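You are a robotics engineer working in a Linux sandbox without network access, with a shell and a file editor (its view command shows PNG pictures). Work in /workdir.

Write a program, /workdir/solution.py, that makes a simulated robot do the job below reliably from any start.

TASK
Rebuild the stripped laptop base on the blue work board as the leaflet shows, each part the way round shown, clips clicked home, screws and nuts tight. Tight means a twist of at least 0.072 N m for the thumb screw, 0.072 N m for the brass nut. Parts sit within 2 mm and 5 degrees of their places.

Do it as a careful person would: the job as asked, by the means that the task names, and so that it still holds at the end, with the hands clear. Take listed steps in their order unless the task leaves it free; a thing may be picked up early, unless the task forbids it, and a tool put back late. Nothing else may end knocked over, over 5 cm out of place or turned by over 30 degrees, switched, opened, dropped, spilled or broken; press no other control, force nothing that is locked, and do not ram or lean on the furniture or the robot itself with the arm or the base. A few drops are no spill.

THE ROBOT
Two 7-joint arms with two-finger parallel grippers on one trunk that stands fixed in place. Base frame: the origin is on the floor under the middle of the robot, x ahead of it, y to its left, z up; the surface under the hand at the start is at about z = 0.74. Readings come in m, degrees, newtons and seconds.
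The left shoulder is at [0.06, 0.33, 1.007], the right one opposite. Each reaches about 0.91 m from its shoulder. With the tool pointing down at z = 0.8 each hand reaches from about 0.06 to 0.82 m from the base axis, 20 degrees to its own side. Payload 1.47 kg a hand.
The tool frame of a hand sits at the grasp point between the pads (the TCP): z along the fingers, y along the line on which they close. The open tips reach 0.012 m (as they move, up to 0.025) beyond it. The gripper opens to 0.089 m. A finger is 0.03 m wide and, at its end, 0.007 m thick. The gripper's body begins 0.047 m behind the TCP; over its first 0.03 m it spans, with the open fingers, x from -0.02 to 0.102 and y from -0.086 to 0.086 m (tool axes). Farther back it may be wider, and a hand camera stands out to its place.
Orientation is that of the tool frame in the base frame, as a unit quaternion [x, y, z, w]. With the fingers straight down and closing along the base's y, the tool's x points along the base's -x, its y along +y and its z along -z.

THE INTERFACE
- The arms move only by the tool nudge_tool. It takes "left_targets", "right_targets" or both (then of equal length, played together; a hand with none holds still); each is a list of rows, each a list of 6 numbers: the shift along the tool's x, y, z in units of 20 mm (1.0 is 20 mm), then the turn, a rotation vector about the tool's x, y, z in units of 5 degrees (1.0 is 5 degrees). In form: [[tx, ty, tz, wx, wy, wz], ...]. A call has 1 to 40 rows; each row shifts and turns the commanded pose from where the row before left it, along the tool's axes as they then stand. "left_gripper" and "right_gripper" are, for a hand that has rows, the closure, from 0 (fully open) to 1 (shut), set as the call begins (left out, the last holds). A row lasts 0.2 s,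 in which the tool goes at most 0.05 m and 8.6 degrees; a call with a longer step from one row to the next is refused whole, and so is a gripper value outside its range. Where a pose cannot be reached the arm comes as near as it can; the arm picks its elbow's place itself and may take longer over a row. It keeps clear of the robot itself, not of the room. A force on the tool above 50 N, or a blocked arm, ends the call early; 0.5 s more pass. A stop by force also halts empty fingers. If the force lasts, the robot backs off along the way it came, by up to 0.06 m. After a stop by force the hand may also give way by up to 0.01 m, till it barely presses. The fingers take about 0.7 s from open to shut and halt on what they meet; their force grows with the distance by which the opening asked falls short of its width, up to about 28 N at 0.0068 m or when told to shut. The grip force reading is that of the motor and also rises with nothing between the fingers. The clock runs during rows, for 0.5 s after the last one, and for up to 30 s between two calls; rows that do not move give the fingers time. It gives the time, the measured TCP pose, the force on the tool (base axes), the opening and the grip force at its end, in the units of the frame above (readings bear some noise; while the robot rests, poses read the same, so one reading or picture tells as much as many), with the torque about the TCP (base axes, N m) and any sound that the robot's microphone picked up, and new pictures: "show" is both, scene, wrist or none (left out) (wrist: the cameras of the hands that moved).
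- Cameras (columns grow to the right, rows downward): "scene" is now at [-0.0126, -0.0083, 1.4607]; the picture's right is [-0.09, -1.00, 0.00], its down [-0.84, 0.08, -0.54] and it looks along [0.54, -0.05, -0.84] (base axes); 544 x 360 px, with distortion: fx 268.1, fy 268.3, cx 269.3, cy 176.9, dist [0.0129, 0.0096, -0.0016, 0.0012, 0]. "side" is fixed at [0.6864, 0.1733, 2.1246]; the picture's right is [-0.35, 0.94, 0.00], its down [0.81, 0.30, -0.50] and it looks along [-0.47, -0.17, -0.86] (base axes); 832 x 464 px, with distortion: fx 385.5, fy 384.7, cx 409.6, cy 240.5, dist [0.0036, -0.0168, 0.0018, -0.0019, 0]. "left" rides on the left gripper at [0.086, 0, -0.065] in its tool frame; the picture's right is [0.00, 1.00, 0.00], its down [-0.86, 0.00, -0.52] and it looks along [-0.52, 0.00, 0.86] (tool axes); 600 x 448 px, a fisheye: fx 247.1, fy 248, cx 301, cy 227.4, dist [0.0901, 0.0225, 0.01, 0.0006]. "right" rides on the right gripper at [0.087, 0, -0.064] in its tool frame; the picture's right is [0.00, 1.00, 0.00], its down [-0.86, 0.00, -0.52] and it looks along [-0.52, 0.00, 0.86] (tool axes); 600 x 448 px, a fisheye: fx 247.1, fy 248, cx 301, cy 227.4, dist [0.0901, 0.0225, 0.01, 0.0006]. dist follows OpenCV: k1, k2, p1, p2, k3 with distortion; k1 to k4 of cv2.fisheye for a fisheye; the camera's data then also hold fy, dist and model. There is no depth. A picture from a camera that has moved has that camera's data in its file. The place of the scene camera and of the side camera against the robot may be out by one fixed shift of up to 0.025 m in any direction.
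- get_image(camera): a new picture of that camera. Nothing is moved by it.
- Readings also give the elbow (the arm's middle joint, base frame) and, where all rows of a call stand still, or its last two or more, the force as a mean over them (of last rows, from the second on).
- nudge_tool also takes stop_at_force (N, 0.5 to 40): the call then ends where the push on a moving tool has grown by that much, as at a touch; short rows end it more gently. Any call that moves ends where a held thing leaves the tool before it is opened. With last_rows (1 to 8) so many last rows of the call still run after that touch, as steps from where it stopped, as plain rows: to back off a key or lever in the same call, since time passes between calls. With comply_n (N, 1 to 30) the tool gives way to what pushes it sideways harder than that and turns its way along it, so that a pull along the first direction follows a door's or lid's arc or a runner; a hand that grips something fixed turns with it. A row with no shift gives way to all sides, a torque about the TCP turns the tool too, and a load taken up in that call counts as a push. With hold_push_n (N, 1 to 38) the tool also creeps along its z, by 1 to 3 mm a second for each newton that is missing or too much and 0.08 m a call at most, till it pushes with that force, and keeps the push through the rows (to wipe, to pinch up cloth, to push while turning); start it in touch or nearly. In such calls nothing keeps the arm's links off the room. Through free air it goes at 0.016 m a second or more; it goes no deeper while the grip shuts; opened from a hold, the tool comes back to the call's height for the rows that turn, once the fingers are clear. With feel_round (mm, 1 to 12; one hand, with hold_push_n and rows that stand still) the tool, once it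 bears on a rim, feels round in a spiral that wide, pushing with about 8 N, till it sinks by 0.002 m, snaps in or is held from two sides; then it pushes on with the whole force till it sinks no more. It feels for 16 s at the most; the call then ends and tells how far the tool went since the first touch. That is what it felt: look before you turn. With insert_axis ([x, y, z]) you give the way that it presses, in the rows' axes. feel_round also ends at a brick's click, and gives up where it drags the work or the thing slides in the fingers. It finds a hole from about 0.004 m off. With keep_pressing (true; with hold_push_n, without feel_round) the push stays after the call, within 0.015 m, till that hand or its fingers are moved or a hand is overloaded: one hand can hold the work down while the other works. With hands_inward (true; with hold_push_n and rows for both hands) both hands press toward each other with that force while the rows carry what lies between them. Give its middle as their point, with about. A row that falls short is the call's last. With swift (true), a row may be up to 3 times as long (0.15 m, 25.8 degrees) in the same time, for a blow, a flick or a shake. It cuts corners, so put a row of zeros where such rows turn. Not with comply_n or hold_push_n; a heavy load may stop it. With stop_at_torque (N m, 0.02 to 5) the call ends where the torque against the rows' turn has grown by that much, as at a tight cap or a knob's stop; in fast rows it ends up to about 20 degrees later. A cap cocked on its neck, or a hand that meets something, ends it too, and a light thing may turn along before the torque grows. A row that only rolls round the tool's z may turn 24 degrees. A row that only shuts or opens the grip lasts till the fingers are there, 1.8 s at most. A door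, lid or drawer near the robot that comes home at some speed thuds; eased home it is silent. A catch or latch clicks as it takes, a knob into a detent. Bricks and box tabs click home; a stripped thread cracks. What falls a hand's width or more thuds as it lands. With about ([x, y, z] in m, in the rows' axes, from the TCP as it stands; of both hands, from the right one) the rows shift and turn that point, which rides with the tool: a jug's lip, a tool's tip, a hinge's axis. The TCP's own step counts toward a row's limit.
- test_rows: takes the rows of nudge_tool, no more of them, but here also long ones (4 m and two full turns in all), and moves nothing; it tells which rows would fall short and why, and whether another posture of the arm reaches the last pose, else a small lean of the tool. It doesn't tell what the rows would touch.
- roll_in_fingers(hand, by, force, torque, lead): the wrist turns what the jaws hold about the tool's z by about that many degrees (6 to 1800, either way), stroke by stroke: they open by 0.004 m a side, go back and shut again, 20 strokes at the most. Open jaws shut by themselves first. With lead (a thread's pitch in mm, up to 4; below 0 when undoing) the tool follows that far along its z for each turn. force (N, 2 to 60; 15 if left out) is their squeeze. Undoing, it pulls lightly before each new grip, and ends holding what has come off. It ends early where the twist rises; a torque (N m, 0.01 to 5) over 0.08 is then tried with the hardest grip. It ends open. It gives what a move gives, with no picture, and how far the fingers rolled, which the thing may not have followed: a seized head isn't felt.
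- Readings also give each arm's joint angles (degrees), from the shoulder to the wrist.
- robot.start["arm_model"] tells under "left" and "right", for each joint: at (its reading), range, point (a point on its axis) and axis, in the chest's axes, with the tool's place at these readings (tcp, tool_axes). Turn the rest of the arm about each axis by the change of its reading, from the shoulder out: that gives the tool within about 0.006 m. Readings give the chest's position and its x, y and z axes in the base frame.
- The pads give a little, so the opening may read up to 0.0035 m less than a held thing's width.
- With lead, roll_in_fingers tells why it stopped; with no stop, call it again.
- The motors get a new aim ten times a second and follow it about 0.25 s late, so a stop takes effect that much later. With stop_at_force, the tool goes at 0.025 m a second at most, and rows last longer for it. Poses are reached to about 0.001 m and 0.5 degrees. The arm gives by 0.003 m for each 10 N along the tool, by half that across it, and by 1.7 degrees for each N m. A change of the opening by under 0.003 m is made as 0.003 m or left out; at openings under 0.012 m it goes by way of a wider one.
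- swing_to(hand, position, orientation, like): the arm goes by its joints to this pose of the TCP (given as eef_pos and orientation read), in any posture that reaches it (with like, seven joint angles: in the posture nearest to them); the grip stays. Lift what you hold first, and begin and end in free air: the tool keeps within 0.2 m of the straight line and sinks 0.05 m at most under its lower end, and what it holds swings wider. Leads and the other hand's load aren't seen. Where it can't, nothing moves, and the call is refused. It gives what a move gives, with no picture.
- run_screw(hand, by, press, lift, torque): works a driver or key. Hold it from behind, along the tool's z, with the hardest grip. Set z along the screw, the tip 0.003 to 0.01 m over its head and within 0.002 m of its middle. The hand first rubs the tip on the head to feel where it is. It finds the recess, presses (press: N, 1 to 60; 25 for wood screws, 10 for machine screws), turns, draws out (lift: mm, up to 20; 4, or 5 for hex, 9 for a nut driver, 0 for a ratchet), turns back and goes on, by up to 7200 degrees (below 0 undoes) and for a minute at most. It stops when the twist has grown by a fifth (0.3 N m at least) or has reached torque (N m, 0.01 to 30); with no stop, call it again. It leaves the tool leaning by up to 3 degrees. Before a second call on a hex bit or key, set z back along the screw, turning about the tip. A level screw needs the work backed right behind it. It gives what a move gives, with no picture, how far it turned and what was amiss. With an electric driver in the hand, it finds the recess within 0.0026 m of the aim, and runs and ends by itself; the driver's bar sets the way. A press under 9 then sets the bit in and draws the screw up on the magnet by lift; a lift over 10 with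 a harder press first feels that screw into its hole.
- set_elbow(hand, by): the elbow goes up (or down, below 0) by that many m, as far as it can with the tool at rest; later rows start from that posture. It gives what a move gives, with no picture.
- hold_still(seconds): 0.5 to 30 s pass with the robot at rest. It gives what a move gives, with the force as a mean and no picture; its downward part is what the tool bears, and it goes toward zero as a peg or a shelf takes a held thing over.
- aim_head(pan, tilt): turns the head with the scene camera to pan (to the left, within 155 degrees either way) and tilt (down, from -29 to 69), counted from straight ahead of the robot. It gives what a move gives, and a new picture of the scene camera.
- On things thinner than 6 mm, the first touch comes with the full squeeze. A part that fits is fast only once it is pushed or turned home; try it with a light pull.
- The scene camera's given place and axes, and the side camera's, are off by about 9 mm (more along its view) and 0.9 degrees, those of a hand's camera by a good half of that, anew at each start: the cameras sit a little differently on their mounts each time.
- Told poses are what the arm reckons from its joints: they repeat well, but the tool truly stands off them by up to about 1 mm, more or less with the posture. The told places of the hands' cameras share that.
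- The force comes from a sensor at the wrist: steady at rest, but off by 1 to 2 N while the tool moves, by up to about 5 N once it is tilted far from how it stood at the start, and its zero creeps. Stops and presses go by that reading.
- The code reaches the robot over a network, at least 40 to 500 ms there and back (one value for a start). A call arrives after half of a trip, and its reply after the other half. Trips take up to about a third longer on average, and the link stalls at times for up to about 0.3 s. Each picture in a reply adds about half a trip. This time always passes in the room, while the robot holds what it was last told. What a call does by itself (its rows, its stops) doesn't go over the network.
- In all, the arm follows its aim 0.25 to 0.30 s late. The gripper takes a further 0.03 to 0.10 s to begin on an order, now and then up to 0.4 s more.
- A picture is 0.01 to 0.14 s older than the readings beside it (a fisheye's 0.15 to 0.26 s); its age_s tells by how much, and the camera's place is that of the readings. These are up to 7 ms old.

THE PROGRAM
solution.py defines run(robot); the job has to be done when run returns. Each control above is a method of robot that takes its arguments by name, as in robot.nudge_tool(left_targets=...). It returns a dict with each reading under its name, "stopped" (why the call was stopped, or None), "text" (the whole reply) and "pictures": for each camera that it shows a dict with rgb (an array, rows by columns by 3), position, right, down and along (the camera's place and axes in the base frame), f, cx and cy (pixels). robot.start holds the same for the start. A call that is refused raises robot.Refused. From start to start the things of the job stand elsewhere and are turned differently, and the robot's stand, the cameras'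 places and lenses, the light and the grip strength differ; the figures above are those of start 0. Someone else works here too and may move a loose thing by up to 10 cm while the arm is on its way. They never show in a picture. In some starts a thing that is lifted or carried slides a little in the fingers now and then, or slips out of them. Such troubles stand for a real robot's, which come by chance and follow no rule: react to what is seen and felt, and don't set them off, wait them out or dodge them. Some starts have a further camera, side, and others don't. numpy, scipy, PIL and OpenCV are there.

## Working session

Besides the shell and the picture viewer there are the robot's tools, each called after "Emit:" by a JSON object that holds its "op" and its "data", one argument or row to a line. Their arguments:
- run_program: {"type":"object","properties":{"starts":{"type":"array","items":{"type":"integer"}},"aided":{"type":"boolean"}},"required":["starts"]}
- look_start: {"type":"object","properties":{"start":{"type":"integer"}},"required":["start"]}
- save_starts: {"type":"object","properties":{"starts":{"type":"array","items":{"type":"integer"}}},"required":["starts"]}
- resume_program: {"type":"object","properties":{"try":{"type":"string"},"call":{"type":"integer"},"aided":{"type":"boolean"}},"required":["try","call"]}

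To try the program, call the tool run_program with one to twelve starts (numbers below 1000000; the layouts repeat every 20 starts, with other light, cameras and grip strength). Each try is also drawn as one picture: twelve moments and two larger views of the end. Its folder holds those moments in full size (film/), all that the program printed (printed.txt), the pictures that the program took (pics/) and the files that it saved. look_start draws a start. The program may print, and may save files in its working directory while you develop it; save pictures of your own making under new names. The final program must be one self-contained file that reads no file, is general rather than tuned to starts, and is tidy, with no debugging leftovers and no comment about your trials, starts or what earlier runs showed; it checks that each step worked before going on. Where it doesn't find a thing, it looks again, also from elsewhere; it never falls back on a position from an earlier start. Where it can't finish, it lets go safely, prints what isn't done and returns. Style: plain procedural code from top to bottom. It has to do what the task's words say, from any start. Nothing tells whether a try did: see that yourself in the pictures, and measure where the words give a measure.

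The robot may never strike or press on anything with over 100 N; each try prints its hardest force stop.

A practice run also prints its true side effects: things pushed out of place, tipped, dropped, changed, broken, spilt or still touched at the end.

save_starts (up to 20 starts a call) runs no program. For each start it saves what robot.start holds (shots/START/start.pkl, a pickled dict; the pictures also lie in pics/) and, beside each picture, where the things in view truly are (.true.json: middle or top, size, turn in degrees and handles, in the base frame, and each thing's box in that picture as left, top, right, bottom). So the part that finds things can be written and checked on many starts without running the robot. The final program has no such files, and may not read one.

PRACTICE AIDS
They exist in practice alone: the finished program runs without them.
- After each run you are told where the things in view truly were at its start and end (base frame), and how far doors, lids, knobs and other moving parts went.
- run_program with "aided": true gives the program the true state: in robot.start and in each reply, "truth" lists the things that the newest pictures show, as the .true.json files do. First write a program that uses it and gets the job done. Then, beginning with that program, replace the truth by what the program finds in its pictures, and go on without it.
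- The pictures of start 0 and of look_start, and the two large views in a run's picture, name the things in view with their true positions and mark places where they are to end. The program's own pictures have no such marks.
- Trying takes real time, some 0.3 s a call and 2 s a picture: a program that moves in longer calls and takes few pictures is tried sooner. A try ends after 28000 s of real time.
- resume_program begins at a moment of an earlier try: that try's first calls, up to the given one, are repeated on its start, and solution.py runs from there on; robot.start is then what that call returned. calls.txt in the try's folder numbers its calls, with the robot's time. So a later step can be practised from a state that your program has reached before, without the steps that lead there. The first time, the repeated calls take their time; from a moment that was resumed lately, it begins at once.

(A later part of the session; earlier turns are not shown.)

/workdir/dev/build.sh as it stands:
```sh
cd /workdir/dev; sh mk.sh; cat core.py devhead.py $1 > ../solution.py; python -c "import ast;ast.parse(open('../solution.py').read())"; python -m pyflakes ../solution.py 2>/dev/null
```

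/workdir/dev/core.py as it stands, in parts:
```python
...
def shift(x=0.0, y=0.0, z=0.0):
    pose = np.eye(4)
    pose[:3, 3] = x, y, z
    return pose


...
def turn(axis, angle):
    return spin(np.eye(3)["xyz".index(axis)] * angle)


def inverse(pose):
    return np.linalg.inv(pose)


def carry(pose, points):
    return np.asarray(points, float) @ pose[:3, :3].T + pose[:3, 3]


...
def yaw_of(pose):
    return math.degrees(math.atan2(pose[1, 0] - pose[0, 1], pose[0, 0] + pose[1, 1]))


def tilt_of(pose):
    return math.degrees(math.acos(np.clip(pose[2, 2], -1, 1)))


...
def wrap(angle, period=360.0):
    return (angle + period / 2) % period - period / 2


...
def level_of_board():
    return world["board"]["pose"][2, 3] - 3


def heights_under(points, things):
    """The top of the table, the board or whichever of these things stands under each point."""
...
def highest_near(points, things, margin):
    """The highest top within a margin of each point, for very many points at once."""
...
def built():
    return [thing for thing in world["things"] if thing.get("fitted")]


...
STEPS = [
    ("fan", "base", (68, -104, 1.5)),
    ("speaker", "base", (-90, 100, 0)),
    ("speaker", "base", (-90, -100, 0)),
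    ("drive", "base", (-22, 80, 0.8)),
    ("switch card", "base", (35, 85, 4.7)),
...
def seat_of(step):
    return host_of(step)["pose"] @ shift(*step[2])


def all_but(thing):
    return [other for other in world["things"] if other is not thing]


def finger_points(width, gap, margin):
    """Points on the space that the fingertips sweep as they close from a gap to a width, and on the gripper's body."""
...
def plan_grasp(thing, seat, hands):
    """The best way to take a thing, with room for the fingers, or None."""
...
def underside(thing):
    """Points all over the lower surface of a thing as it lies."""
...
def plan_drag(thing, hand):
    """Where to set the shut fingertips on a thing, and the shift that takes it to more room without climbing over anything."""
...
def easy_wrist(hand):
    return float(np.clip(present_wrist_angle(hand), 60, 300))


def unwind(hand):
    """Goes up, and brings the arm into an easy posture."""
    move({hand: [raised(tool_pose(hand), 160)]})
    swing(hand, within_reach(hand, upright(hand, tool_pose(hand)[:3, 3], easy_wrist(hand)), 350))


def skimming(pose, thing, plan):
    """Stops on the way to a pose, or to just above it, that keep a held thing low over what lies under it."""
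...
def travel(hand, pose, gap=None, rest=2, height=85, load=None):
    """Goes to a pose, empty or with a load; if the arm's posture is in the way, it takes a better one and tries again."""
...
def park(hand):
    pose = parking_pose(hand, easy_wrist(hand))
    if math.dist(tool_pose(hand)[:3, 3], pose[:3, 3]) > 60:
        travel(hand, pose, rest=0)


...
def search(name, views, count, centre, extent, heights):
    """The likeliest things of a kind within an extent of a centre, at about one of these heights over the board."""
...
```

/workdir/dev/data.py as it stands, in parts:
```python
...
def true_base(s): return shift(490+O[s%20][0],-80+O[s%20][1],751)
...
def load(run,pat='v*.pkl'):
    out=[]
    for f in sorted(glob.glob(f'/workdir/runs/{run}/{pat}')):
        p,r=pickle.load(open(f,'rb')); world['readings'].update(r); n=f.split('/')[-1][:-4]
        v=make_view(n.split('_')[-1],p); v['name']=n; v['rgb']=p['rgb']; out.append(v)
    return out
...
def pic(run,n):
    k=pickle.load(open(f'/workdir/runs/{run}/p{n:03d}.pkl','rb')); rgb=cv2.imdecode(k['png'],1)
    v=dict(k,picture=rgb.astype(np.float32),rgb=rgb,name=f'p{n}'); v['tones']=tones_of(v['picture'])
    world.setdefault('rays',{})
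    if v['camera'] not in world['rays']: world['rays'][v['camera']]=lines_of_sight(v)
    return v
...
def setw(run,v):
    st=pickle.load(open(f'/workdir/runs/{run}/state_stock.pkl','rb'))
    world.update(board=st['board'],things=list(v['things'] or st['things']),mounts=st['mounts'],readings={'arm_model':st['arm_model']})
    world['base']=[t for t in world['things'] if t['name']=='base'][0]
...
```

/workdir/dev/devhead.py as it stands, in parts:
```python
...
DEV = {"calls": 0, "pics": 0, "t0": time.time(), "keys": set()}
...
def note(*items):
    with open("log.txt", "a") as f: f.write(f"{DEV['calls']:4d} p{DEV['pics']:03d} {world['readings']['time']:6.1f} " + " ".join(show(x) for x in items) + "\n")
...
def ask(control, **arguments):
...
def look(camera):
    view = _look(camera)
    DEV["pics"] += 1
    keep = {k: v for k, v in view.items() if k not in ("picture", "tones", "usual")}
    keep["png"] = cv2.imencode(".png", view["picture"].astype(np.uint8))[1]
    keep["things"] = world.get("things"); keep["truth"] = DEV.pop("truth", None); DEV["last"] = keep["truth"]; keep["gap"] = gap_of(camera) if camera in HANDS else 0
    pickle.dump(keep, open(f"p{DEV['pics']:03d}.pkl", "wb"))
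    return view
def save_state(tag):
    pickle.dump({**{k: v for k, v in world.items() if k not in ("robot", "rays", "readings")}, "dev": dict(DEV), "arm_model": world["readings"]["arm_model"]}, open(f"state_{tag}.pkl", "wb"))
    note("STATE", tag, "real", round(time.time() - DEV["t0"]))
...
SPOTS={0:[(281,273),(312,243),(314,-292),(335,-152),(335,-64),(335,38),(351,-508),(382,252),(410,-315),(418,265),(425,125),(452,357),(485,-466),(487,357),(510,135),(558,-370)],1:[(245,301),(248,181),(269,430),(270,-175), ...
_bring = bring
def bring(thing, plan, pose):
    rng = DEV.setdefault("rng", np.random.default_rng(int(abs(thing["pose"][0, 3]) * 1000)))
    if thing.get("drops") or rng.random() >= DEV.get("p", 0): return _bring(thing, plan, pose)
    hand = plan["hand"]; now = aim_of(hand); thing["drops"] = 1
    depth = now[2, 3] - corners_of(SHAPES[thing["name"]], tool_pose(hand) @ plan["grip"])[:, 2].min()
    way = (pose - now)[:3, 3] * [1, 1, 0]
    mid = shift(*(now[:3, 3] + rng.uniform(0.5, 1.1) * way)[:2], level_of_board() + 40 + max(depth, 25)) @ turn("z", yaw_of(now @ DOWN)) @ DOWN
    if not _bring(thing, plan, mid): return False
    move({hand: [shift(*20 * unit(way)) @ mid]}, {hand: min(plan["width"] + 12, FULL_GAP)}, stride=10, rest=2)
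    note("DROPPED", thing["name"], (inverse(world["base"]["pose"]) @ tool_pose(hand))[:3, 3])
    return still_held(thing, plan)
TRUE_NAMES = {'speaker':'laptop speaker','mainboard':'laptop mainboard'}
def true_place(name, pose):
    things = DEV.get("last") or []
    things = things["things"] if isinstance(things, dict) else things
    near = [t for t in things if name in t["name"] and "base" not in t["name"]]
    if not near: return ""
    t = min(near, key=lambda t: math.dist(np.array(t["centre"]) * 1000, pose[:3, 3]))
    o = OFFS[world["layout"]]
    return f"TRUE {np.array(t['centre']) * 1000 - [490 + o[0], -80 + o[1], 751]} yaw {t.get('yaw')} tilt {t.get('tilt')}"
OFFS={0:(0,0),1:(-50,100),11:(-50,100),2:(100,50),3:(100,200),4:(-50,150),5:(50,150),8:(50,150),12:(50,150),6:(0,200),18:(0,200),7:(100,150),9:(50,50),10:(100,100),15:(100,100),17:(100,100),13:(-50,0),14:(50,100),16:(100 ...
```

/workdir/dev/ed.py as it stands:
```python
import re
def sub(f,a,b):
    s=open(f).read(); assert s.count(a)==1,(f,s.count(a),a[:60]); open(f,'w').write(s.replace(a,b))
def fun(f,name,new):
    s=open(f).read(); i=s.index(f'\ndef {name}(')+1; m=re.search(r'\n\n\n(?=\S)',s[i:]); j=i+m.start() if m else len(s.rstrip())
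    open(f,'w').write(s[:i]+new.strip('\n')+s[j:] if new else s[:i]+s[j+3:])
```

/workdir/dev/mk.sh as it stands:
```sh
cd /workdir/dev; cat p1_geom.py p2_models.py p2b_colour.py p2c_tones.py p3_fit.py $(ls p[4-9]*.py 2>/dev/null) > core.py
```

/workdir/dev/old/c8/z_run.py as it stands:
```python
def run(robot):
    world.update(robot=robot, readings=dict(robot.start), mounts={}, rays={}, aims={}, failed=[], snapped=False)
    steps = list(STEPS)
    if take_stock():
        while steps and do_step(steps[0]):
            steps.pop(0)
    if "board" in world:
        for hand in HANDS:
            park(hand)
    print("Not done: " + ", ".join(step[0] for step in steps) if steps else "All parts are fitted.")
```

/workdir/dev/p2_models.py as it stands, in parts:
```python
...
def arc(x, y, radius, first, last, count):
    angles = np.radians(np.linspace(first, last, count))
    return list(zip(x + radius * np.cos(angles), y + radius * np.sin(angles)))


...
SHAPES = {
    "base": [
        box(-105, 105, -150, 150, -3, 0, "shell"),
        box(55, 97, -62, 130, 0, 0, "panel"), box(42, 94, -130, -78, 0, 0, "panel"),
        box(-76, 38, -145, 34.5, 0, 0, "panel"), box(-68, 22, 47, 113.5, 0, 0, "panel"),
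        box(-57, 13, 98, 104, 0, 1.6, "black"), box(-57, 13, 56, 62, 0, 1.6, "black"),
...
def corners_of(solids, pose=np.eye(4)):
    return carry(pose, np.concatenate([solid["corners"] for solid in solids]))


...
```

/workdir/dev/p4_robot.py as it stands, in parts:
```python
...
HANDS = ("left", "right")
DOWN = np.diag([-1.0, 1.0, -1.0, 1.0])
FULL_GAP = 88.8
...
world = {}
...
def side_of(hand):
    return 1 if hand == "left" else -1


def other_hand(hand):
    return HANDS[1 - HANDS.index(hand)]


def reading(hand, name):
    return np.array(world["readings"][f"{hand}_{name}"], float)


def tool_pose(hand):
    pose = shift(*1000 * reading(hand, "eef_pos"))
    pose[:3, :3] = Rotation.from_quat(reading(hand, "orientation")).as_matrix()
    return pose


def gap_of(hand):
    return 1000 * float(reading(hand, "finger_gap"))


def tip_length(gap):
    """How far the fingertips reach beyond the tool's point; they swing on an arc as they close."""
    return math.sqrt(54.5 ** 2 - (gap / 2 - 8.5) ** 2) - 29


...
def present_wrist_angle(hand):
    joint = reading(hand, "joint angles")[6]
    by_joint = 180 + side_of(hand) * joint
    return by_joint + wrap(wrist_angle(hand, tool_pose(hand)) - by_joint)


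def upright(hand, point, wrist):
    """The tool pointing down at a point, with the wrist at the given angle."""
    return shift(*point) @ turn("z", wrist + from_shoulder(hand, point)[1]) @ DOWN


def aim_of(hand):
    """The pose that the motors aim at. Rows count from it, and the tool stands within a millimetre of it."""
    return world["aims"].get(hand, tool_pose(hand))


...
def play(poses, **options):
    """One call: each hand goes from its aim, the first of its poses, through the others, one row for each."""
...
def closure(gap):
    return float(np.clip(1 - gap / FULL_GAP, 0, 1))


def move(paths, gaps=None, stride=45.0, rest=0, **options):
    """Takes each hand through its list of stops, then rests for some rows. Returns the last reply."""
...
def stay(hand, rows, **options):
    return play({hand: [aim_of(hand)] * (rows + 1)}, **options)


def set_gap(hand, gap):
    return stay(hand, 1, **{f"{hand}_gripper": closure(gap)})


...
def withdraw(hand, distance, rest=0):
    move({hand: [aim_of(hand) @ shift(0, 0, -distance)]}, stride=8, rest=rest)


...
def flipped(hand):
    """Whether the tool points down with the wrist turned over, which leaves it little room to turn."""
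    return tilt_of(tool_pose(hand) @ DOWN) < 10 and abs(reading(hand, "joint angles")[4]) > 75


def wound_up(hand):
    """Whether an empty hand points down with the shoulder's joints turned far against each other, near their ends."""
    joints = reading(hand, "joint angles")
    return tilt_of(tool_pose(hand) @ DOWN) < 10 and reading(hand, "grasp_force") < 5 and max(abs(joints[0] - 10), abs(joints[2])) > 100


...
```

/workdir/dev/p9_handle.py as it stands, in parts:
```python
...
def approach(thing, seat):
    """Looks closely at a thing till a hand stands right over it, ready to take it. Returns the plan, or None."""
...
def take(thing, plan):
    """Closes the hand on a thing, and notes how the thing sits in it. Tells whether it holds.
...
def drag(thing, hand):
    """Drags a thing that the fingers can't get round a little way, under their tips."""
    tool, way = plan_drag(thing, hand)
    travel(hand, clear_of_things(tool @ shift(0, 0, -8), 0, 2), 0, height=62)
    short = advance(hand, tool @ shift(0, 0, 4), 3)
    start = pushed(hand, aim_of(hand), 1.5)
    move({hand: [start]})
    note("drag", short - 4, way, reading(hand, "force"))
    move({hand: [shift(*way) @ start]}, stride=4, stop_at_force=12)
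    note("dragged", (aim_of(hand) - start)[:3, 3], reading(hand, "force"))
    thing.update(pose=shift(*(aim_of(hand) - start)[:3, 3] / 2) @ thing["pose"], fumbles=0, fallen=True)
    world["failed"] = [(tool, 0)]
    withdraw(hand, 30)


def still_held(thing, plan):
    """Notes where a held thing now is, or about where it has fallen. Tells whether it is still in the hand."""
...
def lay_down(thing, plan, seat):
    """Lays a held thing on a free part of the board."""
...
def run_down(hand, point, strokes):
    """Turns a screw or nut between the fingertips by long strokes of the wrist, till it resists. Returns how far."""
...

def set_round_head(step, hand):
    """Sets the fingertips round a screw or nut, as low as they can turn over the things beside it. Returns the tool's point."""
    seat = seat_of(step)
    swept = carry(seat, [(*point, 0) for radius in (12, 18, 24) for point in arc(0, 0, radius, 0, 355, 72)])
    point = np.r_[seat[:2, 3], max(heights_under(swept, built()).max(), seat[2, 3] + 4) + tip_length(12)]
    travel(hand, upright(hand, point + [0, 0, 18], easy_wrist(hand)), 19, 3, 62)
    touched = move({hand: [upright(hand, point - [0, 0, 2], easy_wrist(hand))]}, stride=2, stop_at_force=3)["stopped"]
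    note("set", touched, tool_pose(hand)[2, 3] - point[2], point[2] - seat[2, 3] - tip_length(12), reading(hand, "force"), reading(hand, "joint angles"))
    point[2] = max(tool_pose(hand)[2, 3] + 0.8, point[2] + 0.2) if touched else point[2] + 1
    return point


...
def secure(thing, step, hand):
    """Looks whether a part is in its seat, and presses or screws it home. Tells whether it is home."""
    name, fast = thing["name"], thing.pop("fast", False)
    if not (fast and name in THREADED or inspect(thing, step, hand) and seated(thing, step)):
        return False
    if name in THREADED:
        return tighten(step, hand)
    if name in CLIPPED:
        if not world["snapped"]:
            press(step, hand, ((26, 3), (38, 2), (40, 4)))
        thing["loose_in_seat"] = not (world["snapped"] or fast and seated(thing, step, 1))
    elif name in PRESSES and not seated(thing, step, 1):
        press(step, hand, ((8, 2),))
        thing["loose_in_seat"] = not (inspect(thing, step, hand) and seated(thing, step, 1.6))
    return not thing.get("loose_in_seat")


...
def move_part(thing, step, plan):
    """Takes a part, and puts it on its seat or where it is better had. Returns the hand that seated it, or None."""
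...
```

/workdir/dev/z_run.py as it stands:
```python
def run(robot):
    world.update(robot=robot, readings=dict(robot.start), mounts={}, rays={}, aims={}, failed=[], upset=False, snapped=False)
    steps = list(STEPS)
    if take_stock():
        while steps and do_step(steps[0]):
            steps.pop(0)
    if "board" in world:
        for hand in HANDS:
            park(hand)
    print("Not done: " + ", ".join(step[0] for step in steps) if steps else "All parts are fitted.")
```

```bash
cd /workdir/dev; cat > t.py <<'E'
from ed import *
f='p4_robot.py'
fun(f,'roll','''
def roll(hand, point, wrist, gap, offset=0, **options):
    """Sets the fingers, then turns the upright tool about a point, offset from it along its x, till the wrist stands at an angle."""
    first = present_wrist_angle(hand)
    angles = np.linspace(first, wrist, 2 + int(abs(wrist - first) / (8 if offset else 23)))
    poses = [upright(hand, point, angle) @ shift(offset, 0, 0) for angle in angles]
    return play({hand: [aim_of(hand)] * 2 + poses}, **{f"{hand}_gripper": closure(gap)}, **options)
''')
f='p9_handle.py'
fun(f,'set_round_head','''
def set_round_head(hand, point, wrist, gap, offset=0):
    """Lowers the open fingertips round a screw or nut till they nearly touch what stands beside it. Returns the point reached."""
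    travel(hand, upright(hand, point + [0, 0, 18], wrist) @ shift(offset, 0, 0), gap, 3, 62)
    touched = move({hand: [upright(hand, point - [0, 0, 2], wrist) @ shift(offset, 0, 0)]}, stride=2, stop_at_force=3)["stopped"]
    note("set", touched, tool_pose(hand)[2, 3] - point[2], reading(hand, "force"), reading(hand, "joint angles"))
    return np.r_[point[:2], max(tool_pose(hand)[2, 3] + 0.8, point[2] + 0.2) if touched else point[2] + 1]


def free_sweep(hand, point):
    """The offset and the wrist angles of the longest stroke round a point that the edges of the fingertips have room for."""
    wrists, sweeps = np.arange(40, 321, 3), []
    for offset in (9, -9):
        tips = np.array([carry(upright(hand, point, wrist) @ shift(offset, 0, 0), finger_points(10, 16.5, 0)) for wrist in wrists])
        free = (highest_near(tips, built(), 1) < tips[..., 2] + 0.8).all(1)
        sweeps += [(offset, part) for part in np.split(np.where(free, wrists, 0), np.flatnonzero(np.diff(free)) + 1) if part[0]]
    return max(sweeps, key=lambda sweep: len(sweep[1]), default=(9, wrists[:1]))


def tighten_by_edges(step, hand):
    """Tightens a screw that has a tall neighbour, by short strokes with the edges of the fingertips. Tells whether it is tight."""
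    point, stops = seat_of(step)[:3, 3] + [0, 0, 5 + tip_length(12)], 0
    offset, wrists = free_sweep(hand, point)
    wrists = wrists[:32]
    note("sweep", offset, wrists[0], wrists[-1])
    point = set_round_head(hand, point, np.median(wrists), 16.5, offset)
    for _ in range(40):
        roll(hand, point, wrists[-1], 16.5, offset)
        note("back", present_wrist_angle(hand), reading(hand, "force"), reading(hand, "moment"))
        stopped = "torque grew" in roll(hand, point, wrists[0], 10, offset, stop_at_torque=0.12)["text"]
        note("edge", wrists[-1] - present_wrist_angle(hand), (tool_pose(hand) @ shift(-offset, 0, 0))[:3, 3] - point, gap_of(hand), reading(hand, "force"), reading(hand, "moment"))
        stops = stops + 1 if stopped and (not stops or wrists[-1] - present_wrist_angle(hand) < 40) else 0
        if stops == 2 or gap_of(hand) < 10.6:
            break
    measure_twist(hand, point, offset)
    return stops == 2
''')
fun(f,'tighten','''
def tighten_by_rolling(hand, point):
    """Turns a screw or nut till it is tight, and tries that once more from another side. Tells whether it is.

    If it resists too soon, the fingertips may have caught on something beside it, and they go a little higher."""
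    turned, stops, doubts = 0, 0, 2
    for wrist in (200, 150) * 3:
        if not stops:
            turned += run_down(hand, point, 8 if turned < 700 else 2)
        roll(hand, point, wrist, 19)
        text = ask("roll_in_fingers", hand=hand, by=120, force=25, torque=0.12, lead=0.05)["text"]
        note("rolled", turned, tool_pose(hand)[:3, 3] - point, gap_of(hand), reading(hand, "force"), reading(hand, "joint angles"))
        rolled = re.search(r"fingers rolled: (-?[\\d.]+)", text)
        stops = (2 if stops and float(rolled[1]) < 30 else 1) if rolled and "twist" in text else 0
        if stops and turned < 700 and doubts:
            point, stops, doubts = point + [0, 0, 0.4], 0, doubts - 1
        if stops == 2 or "nothing" in text:
            break
    return stops == 2


def tighten(step, hand):
    """Screws home a screw or nut that stands on its thread. Tells whether it is tight."""
    seat = seat_of(step)
    swept = carry(seat, [(*point, 0) for radius in (12, 18, 24) for point in arc(0, 0, radius, 0, 355, 72)])
    height = max(heights_under(swept, built()).max() - seat[2, 3], 4)
    point = set_round_head(hand, seat[:3, 3] + [0, 0, height + tip_length(12)], easy_wrist(hand), 19)
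    if height > 6.6 or DEV.get("edge"):
        run_down(hand, point, DEV.get("edge", 3))
        let_go_of_head(hand)
        tight = tighten_by_edges(step, hand)
    else:
        tight = tighten_by_rolling(hand, point)
    let_go_of_head(hand)
    measure_by_rolling(hand, point, height)
    return tight


def let_go_of_head(hand):
    set_gap(hand, 16.5)
    withdraw(hand, 20)
''')
sub(f,'''        return tighten(step, hand)
''','''        return tighten(step, hand) or tighten(step, hand)
''')
sub(f,'''    move({hand: [shift(*way) @ start]}, stride=4, stop_at_force=12)
''','''    if move({hand: [shift(*way) @ start]}, stride=3, hold_push_n=5, stop_at_force=14)["stopped"] == "refused":
        move({hand: [shift(*way) @ start]}, stride=4, stop_at_force=12)
''')
f='devhead.py'
s=open(f).read(); i=s.index('_bring = bring'); j=s.index('TRUE_NAMES')
s=s[:i]+'''_bring = bring
def bring(thing, plan, pose):
    rng = DEV.setdefault("rng", np.random.default_rng(int(abs(thing["pose"][0, 3]) * 1000)))
    hand = plan["hand"]
    if DEV.get("drops", 0) < 1 or tilt_of(pose @ DOWN) > 20 or plan["purpose"] != "put": return _bring(thing, plan, pose)
    DEV["drops"] -= 1
    move({hand: [aim_of(hand) @ shift(0, 0, -12)]}, stride=4)
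    if not still_held(thing, plan): return False
    if wound_up(hand) or flipped(hand): unwind(hand)
    stops = skimming(pose, thing, plan)
    inside = [i for i, s in enumerate(stops) if np.all(np.abs((inverse(world["base"]["pose"]) @ s)[:2, 3]) < [120, 165])] or [len(stops) - 1]
    k = max(int(rng.choice(inside)) - 1, 1)
    move({hand: stops[:k]}, stride=25)
    move({hand: stops[k:k + 2] or stops[-1:]}, {hand: min(plan["width"] + 8, FULL_GAP)}, stride=12, rest=1)
    note("DROPPED", thing["name"], (inverse(world["base"]["pose"]) @ tool_pose(hand) @ plan["grip"])[:3, 3])
    return still_held(thing, plan)
_do_step = do_step
def do_step(step):
    DEV["drops"] = int(DEV.get("p", 0))
    return _do_step(step)
def fake_flip(i):
    """Turns a part over by the hand-over, to practise on it."""
    step = STEPS[i]; name = step[0]; note("FLIP", name); world.update(upset=False, failed=[])
    thing = next_part(step, iter(())); plan = approach(thing, seat_of(step))
    if plan is None: return
    corners = corners_of(SHAPES[name]); top = corners[:, 2].max() + corners[:, 2].min()
    F = shift(0, 0, top) @ turn("x", 180); keep = SHAPES[name]
    SHAPES[name] = [dict(s, corners=carry(F, s["corners"]), middle=carry(F, s["middle"]), normals=s["normals"] @ F[:3, :3].T, limits=s["limits"] + (s["normals"] @ F[:3, :3].T) @ F[:3, 3],
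        edges=[(carry(F, e[0]), carry(F, e[1]), F[:3, :3] @ e[2], F[:3, :3] @ e[3], e[4]) for e in s["edges"]]) for s in keep]
    try:
        thing["pose"] = thing["pose"] @ F
        plan = plan_grasp(thing, seat_of(step), [plan["hand"]]); hand = plan["hand"]
        note("flip plan", plan["purpose"], plan["held"], plan["cost"])
        travel(hand, plan["tool"] @ shift(0, 0, -19), plan["gap"], height=62)
        if plan["purpose"] == "hand over": move_part(thing, step, plan)
    finally:
        SHAPES[name] = keep; thing["pose"] = thing["pose"] @ F
    DEV["upset"] = True; save_state(f"flip{i}")
_next_part = next_part
def next_part(step, leads):
    if DEV.pop("upset", None): world["upset"] = True
    return _next_part(step, leads)
def show_underside(i):
    step = STEPS[i]; thing = next_part(step, iter(())); plan = approach(thing, seat_of(step)); note("SHOW", step[0])
    if plan and take(thing, plan):
        giver = plan["hand"]; taker = other_hand(giver)
        if bring(thing, plan, shift(430, 0, level_of_board() + 190) @ turn("z", 90 * side_of(giver)) @ DOWN @ turn("y", 90)):
            travel(taker, tool_pose(giver) @ shift(0, 0, 90) @ turn("x", 180) @ shift(-45, 0, 0), FULL_GAP); look(taker); park(taker)
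            lay_down(thing, plan, seat_of(step))
def measure_twist(hand, point, offset):
    set_gap(hand, 16.5); stay(hand, 2); f0, m0 = reading(hand, "force"), reading(hand, "moment")
    set_gap(hand, 10); out = []
    for angle in (0, 3, 3):
        play({hand: [aim_of(hand)] + [aim_of(hand) @ shift(-offset, 0, 0) @ turn("z", angle * k / 2) @ shift(offset, 0, 0) for k in (1, 2)]})
        f, m = reading(hand, "force") - f0, reading(hand, "moment") - m0
        out.append((m[2], (m + np.cross((tool_pose(hand)[:3, 3] - point) / 1000, f))[2]))
    note("TWIST", np.ravel(out) * 100)
def measure_by_rolling(hand, point, height):
    if DEV.get("edge") and height < 6.6:
        point = set_round_head(hand, point - [0, 0, 0.5], 200, 19); roll(hand, point, 200, 19)
        for torque in (0.08, 0.12): ask("roll_in_fingers", hand=hand, by=120, force=25, torque=torque, lead=0.05)
        let_go_of_head(hand)
_tighten = tighten
def tighten(step, hand):
    if DEV.get("loose"): return True
    return _tighten(step, hand)
'''+s[j:]
open(f,'w').write(s)
E
python t.py; sh mk.sh; cat > tdrag.py <<'E'
"""static check of grasp room and drags on the built laptop"""
from data import *
core.note=lambda *a:None
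st=pickle.load(open('/workdir/runs/014_start132/state_stock.pkl','rb')); v=pic('014_start132',30); setw('014_start132',v)
world.update(failed=[],upset=False); base=world['base']; base['pose']=world['board']['pose']=true_base(12)
core.present_wrist_angle=lambda h:180
def build(n):
    world['things']=[base]
    for s in STEPS[:n]: world['things'].append({'name':s[0],'pose':seat_of(s),'fitted':True})
def settle(t):
    u=underside(t); t['pose']=shift(0,0,(heights_under(u,all_but(t))-u[:,2]).max())@t['pose']
if __name__=='__main__':
  build(10); 
  for h in HANDS:
    p=seat_of(STEPS[9])[:3,3]+[0,0,5+tip_length(12)]; o,w=free_sweep(h,p); print(h,o,w[0],w[-1],'bearing of long side',[round(wrap(yaw_of(upright(h,p,a)@DOWN)+(180 if o>0 else 0))) for a in (w[0],w[-1])])
  rng=np.random.default_rng(int(sys.argv[2]))
  for i in eval(sys.argv[1]):
    build(i); name=STEPS[i][0]; out=[]; t0=time.time()
    for k in range(8):
        lie=turn('y',90) if name=='screw' else np.eye(4)
        t={'name':name,'pose':base['pose']@shift(rng.uniform(-120,10),rng.uniform(-140,60 if name not in('cell','screw') else 150),0)@turn('z',rng.uniform(0,360))@lie}; world['things'].append(t); settle(t)
        for n in range(4):
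            world['failed']=[]
            plan=plan_grasp(t,seat_of(STEPS[i]),['left'])
            if not plan['crowded']: break
            tool,way=plan_drag(t,'left'); t['pose']=shift(*way)@t['pose']; settle(t)
        else: n=f"X{(inverse(base['pose'])@t['pose'])[:3,3].round()}"
        out.append(n); world['things'].pop()
    print(name,out,f'{time.time()-t0:.0f}s')
E
(python tdrag.py "[9,10,13]" 1 > /tmp/o1 2>&1 &) ; timeout 560 python tdrag.py "[15,16,17]" 2; cat /tmp/o1
```

```text
left 9 40 40 bearing of long side [-173, -173]
right 9 40 40 bearing of long side [-107, -107]
memory [0, 0, 0, 0, 0, 0, 0, 0] 0s
cell [0, 0, 0, 'X[-32.  50.   9.]', 0, 2, 'X[-4. 19. 16.]', 0] 15s
radio card [0, 0, 'X[-48.  64.   9.]', 0, 0, 2, 1, 'X[-53. -57.  16.]'] 3s
left 9 40 40 bearing of long side [-173, -173]
right 9 40 40 bearing of long side [-107, -107]
screw [2, 0, 0, 0, 0, 0, 0, 0] 6s
processor [0, 0, 0, 0, 0, 0, 0, 0] 1s
nut [0, 0, 0, 0, 1, 0, 0, 0] 13s
```

```bash
cd /workdir/dev; ls -la; wc -l p*.py z_run.py devhead.py; cat mk.sh build.sh
```

```text
total 108504
drwxr-xr-x 3 agent agent     4096 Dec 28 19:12 .
drwxr-xr-x 7 agent agent     4096 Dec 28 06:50 ..
-rw-r--r-- 1 agent agent     4991 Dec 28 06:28 ba.py
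-rw-r--r-- 1 agent agent    16101 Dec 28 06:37 ba_left.pkl
-rw-r--r-- 1 agent agent     8445 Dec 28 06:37 ba_right.pkl
-rw-r--r-- 1 agent agent     2895 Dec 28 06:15 base.py
-rw-r--r-- 1 agent agent      182 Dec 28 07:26 build.sh
-rw-r--r-- 1 agent agent 60536164 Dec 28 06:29 cal_005_start0.pkl
-rw-r--r-- 1 agent agent 47621812 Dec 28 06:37 cal_006_start0.pkl
-rw-r--r-- 1 agent agent   904302 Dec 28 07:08 col0.pkl
-rw-r--r-- 1 agent agent  1449845 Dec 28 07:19 col1.pkl
-rw-r--r-- 1 agent agent     3184 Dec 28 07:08 colstat.py
-rw-r--r-- 1 agent agent   110072 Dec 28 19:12 core.py
-rw-r--r-- 1 agent agent     1809 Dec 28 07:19 cs2.py
-rw-r--r-- 1 agent agent     4659 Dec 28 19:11 data.py
-rw-r--r-- 1 agent agent    10959 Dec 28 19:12 devhead.py
-rw-r--r-- 1 agent agent      406 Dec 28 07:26 e1.py
-rw-r--r-- 1 agent agent     1838 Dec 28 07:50 e2.py
-rw-r--r-- 1 agent agent     1156 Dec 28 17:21 e_run.py
-rw-r--r-- 1 agent agent      353 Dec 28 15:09 ed.py
-rw-r--r-- 1 agent agent     4069 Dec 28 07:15 found008_0.pkl
-rw-r--r-- 1 agent agent     4069 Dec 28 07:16 found008_2.pkl
-rw-r--r-- 1 agent agent     4069 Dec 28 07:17 found008_3.pkl
-rw-r--r-- 1 agent agent     4069 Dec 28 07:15 found008_4.pkl
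-rw-r--r-- 1 agent agent     4069 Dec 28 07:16 found008_5.pkl
-rw-r--r-- 1 agent agent     4069 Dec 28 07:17 found008_9.pkl
-rw-r--r-- 1 agent agent     1762 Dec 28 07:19 gt.py
-rw-r--r-- 1 agent agent     3726 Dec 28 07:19 gt008_0.pkl
-rw-r--r-- 1 agent agent     3726 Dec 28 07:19 gt008_2.pkl
-rw-r--r-- 1 agent agent     3726 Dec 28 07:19 gt008_3.pkl
-rw-r--r-- 1 agent agent     3726 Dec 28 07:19 gt008_4.pkl
-rw-r--r-- 1 agent agent     3726 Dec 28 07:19 gt008_5.pkl
-rw-r--r-- 1 agent agent     3726 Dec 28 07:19 gt008_9.pkl
-rw-r--r-- 1 agent agent      473 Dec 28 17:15 jj.py
-rw-r--r-- 1 agent agent      694 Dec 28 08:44 jt.py
-rw-r--r-- 1 agent agent      450 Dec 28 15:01 lg.sh
-rw-r--r-- 1 agent agent     1053 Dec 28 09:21 lint.py
-rw-r--r-- 1 agent agent     4047 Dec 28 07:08 mfit.py
-rw-r--r-- 1 agent agent      121 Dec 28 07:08 mk.sh
-rw-r--r-- 1 agent agent     1623 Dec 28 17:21 mkrun.py
-rw-r--r-- 1 agent agent     1404 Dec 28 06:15 mot.py
-rw-r--r-- 1 agent agent     4069 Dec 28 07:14 mounts008.pkl
drwxr-xr-x 4 agent agent     4096 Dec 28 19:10 old
-rw-r--r-- 1 agent agent     2898 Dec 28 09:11 p1_geom.py
-rw-r--r-- 1 agent agent    11918 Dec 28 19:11 p2_models.py
-rw-r--r-- 1 agent agent     1633 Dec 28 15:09 p2b_colour.py
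-rw-r--r-- 1 agent agent     1494 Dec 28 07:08 p2c_tones.py
-rw-r--r-- 1 agent agent     8689 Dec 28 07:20 p3_fit.py
-rw-r--r-- 1 agent agent     8803 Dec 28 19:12 p4_robot.py
-rw-r--r-- 1 agent agent    20278 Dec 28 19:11 p5_look.py
-rw-r--r-- 1 agent agent     1768 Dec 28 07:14 p6_calib.py
-rw-r--r-- 1 agent agent    14142 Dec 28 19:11 p7_plan.py
-rw-r--r-- 1 agent agent    11738 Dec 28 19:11 p8_about.py
-rw-r--r-- 1 agent agent    26711 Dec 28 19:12 p9_handle.py
-rw-r--r-- 1 agent agent      973 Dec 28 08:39 rep.py
-rw-r--r-- 1 agent agent    18780 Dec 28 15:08 sd.pkl
-rw-r--r-- 1 agent agent     1437 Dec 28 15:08 sd.py
-rw-r--r-- 1 agent agent    50526 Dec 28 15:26 sl.pkl
-rw-r--r-- 1 agent agent     9390 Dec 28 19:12 t.py
-rw-r--r-- 1 agent agent     2238 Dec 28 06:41 t1.py
-rw-r--r-- 1 agent agent     2040 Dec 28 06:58 t2.py
-rw-r--r-- 1 agent agent      973 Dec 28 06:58 t2h.py
-rw-r--r-- 1 agent agent      628 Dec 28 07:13 tc.py
-rw-r--r-- 1 agent agent      710 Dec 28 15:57 td.py
-rw-r--r-- 1 agent agent     1700 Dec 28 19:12 tdrag.py
-rw-r--r-- 1 agent agent     1791 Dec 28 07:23 tf.py
-rw-r--r-- 1 agent agent     1224 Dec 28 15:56 tk.py
-rw-r--r-- 1 agent agent     2006 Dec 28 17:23 ts.py
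-rw-r--r-- 1 agent agent     1225 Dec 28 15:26 tsl.py
-rw-r--r-- 1 agent agent     1509 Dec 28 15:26 tsl2.py
-rw-r--r-- 1 agent agent     1151 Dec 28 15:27 tsl3.py
-rw-r--r-- 1 agent agent      757 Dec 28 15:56 tsl4.py
-rw-r--r-- 1 agent agent     3695 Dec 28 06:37 view.py
-rw-r--r-- 1 agent agent      431 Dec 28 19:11 z_run.py
    95 p1_geom.py
   222 p2_models.py
    33 p2b_colour.py
    31 p2c_tones.py
   152 p3_fit.py
   203 p4_robot.py
   362 p5_look.py
    33 p6_calib.py
   259 p7_plan.py
   238 p8_about.py
   522 p9_handle.py
    10 z_run.py
   121 devhead.py
  2281 total
cd /workdir/dev; cat p1_geom.py p2_models.py p2b_colour.py p2c_tones.py p3_fit.py $(ls p[4-9]*.py 2>/dev/null) > core.py
cd /workdir/dev; sh mk.sh; cat core.py devhead.py $1 > ../solution.py; python -c "import ast;ast.parse(open('../solution.py').read())"; python -m pyflakes ../solution.py 2>/dev/null
```

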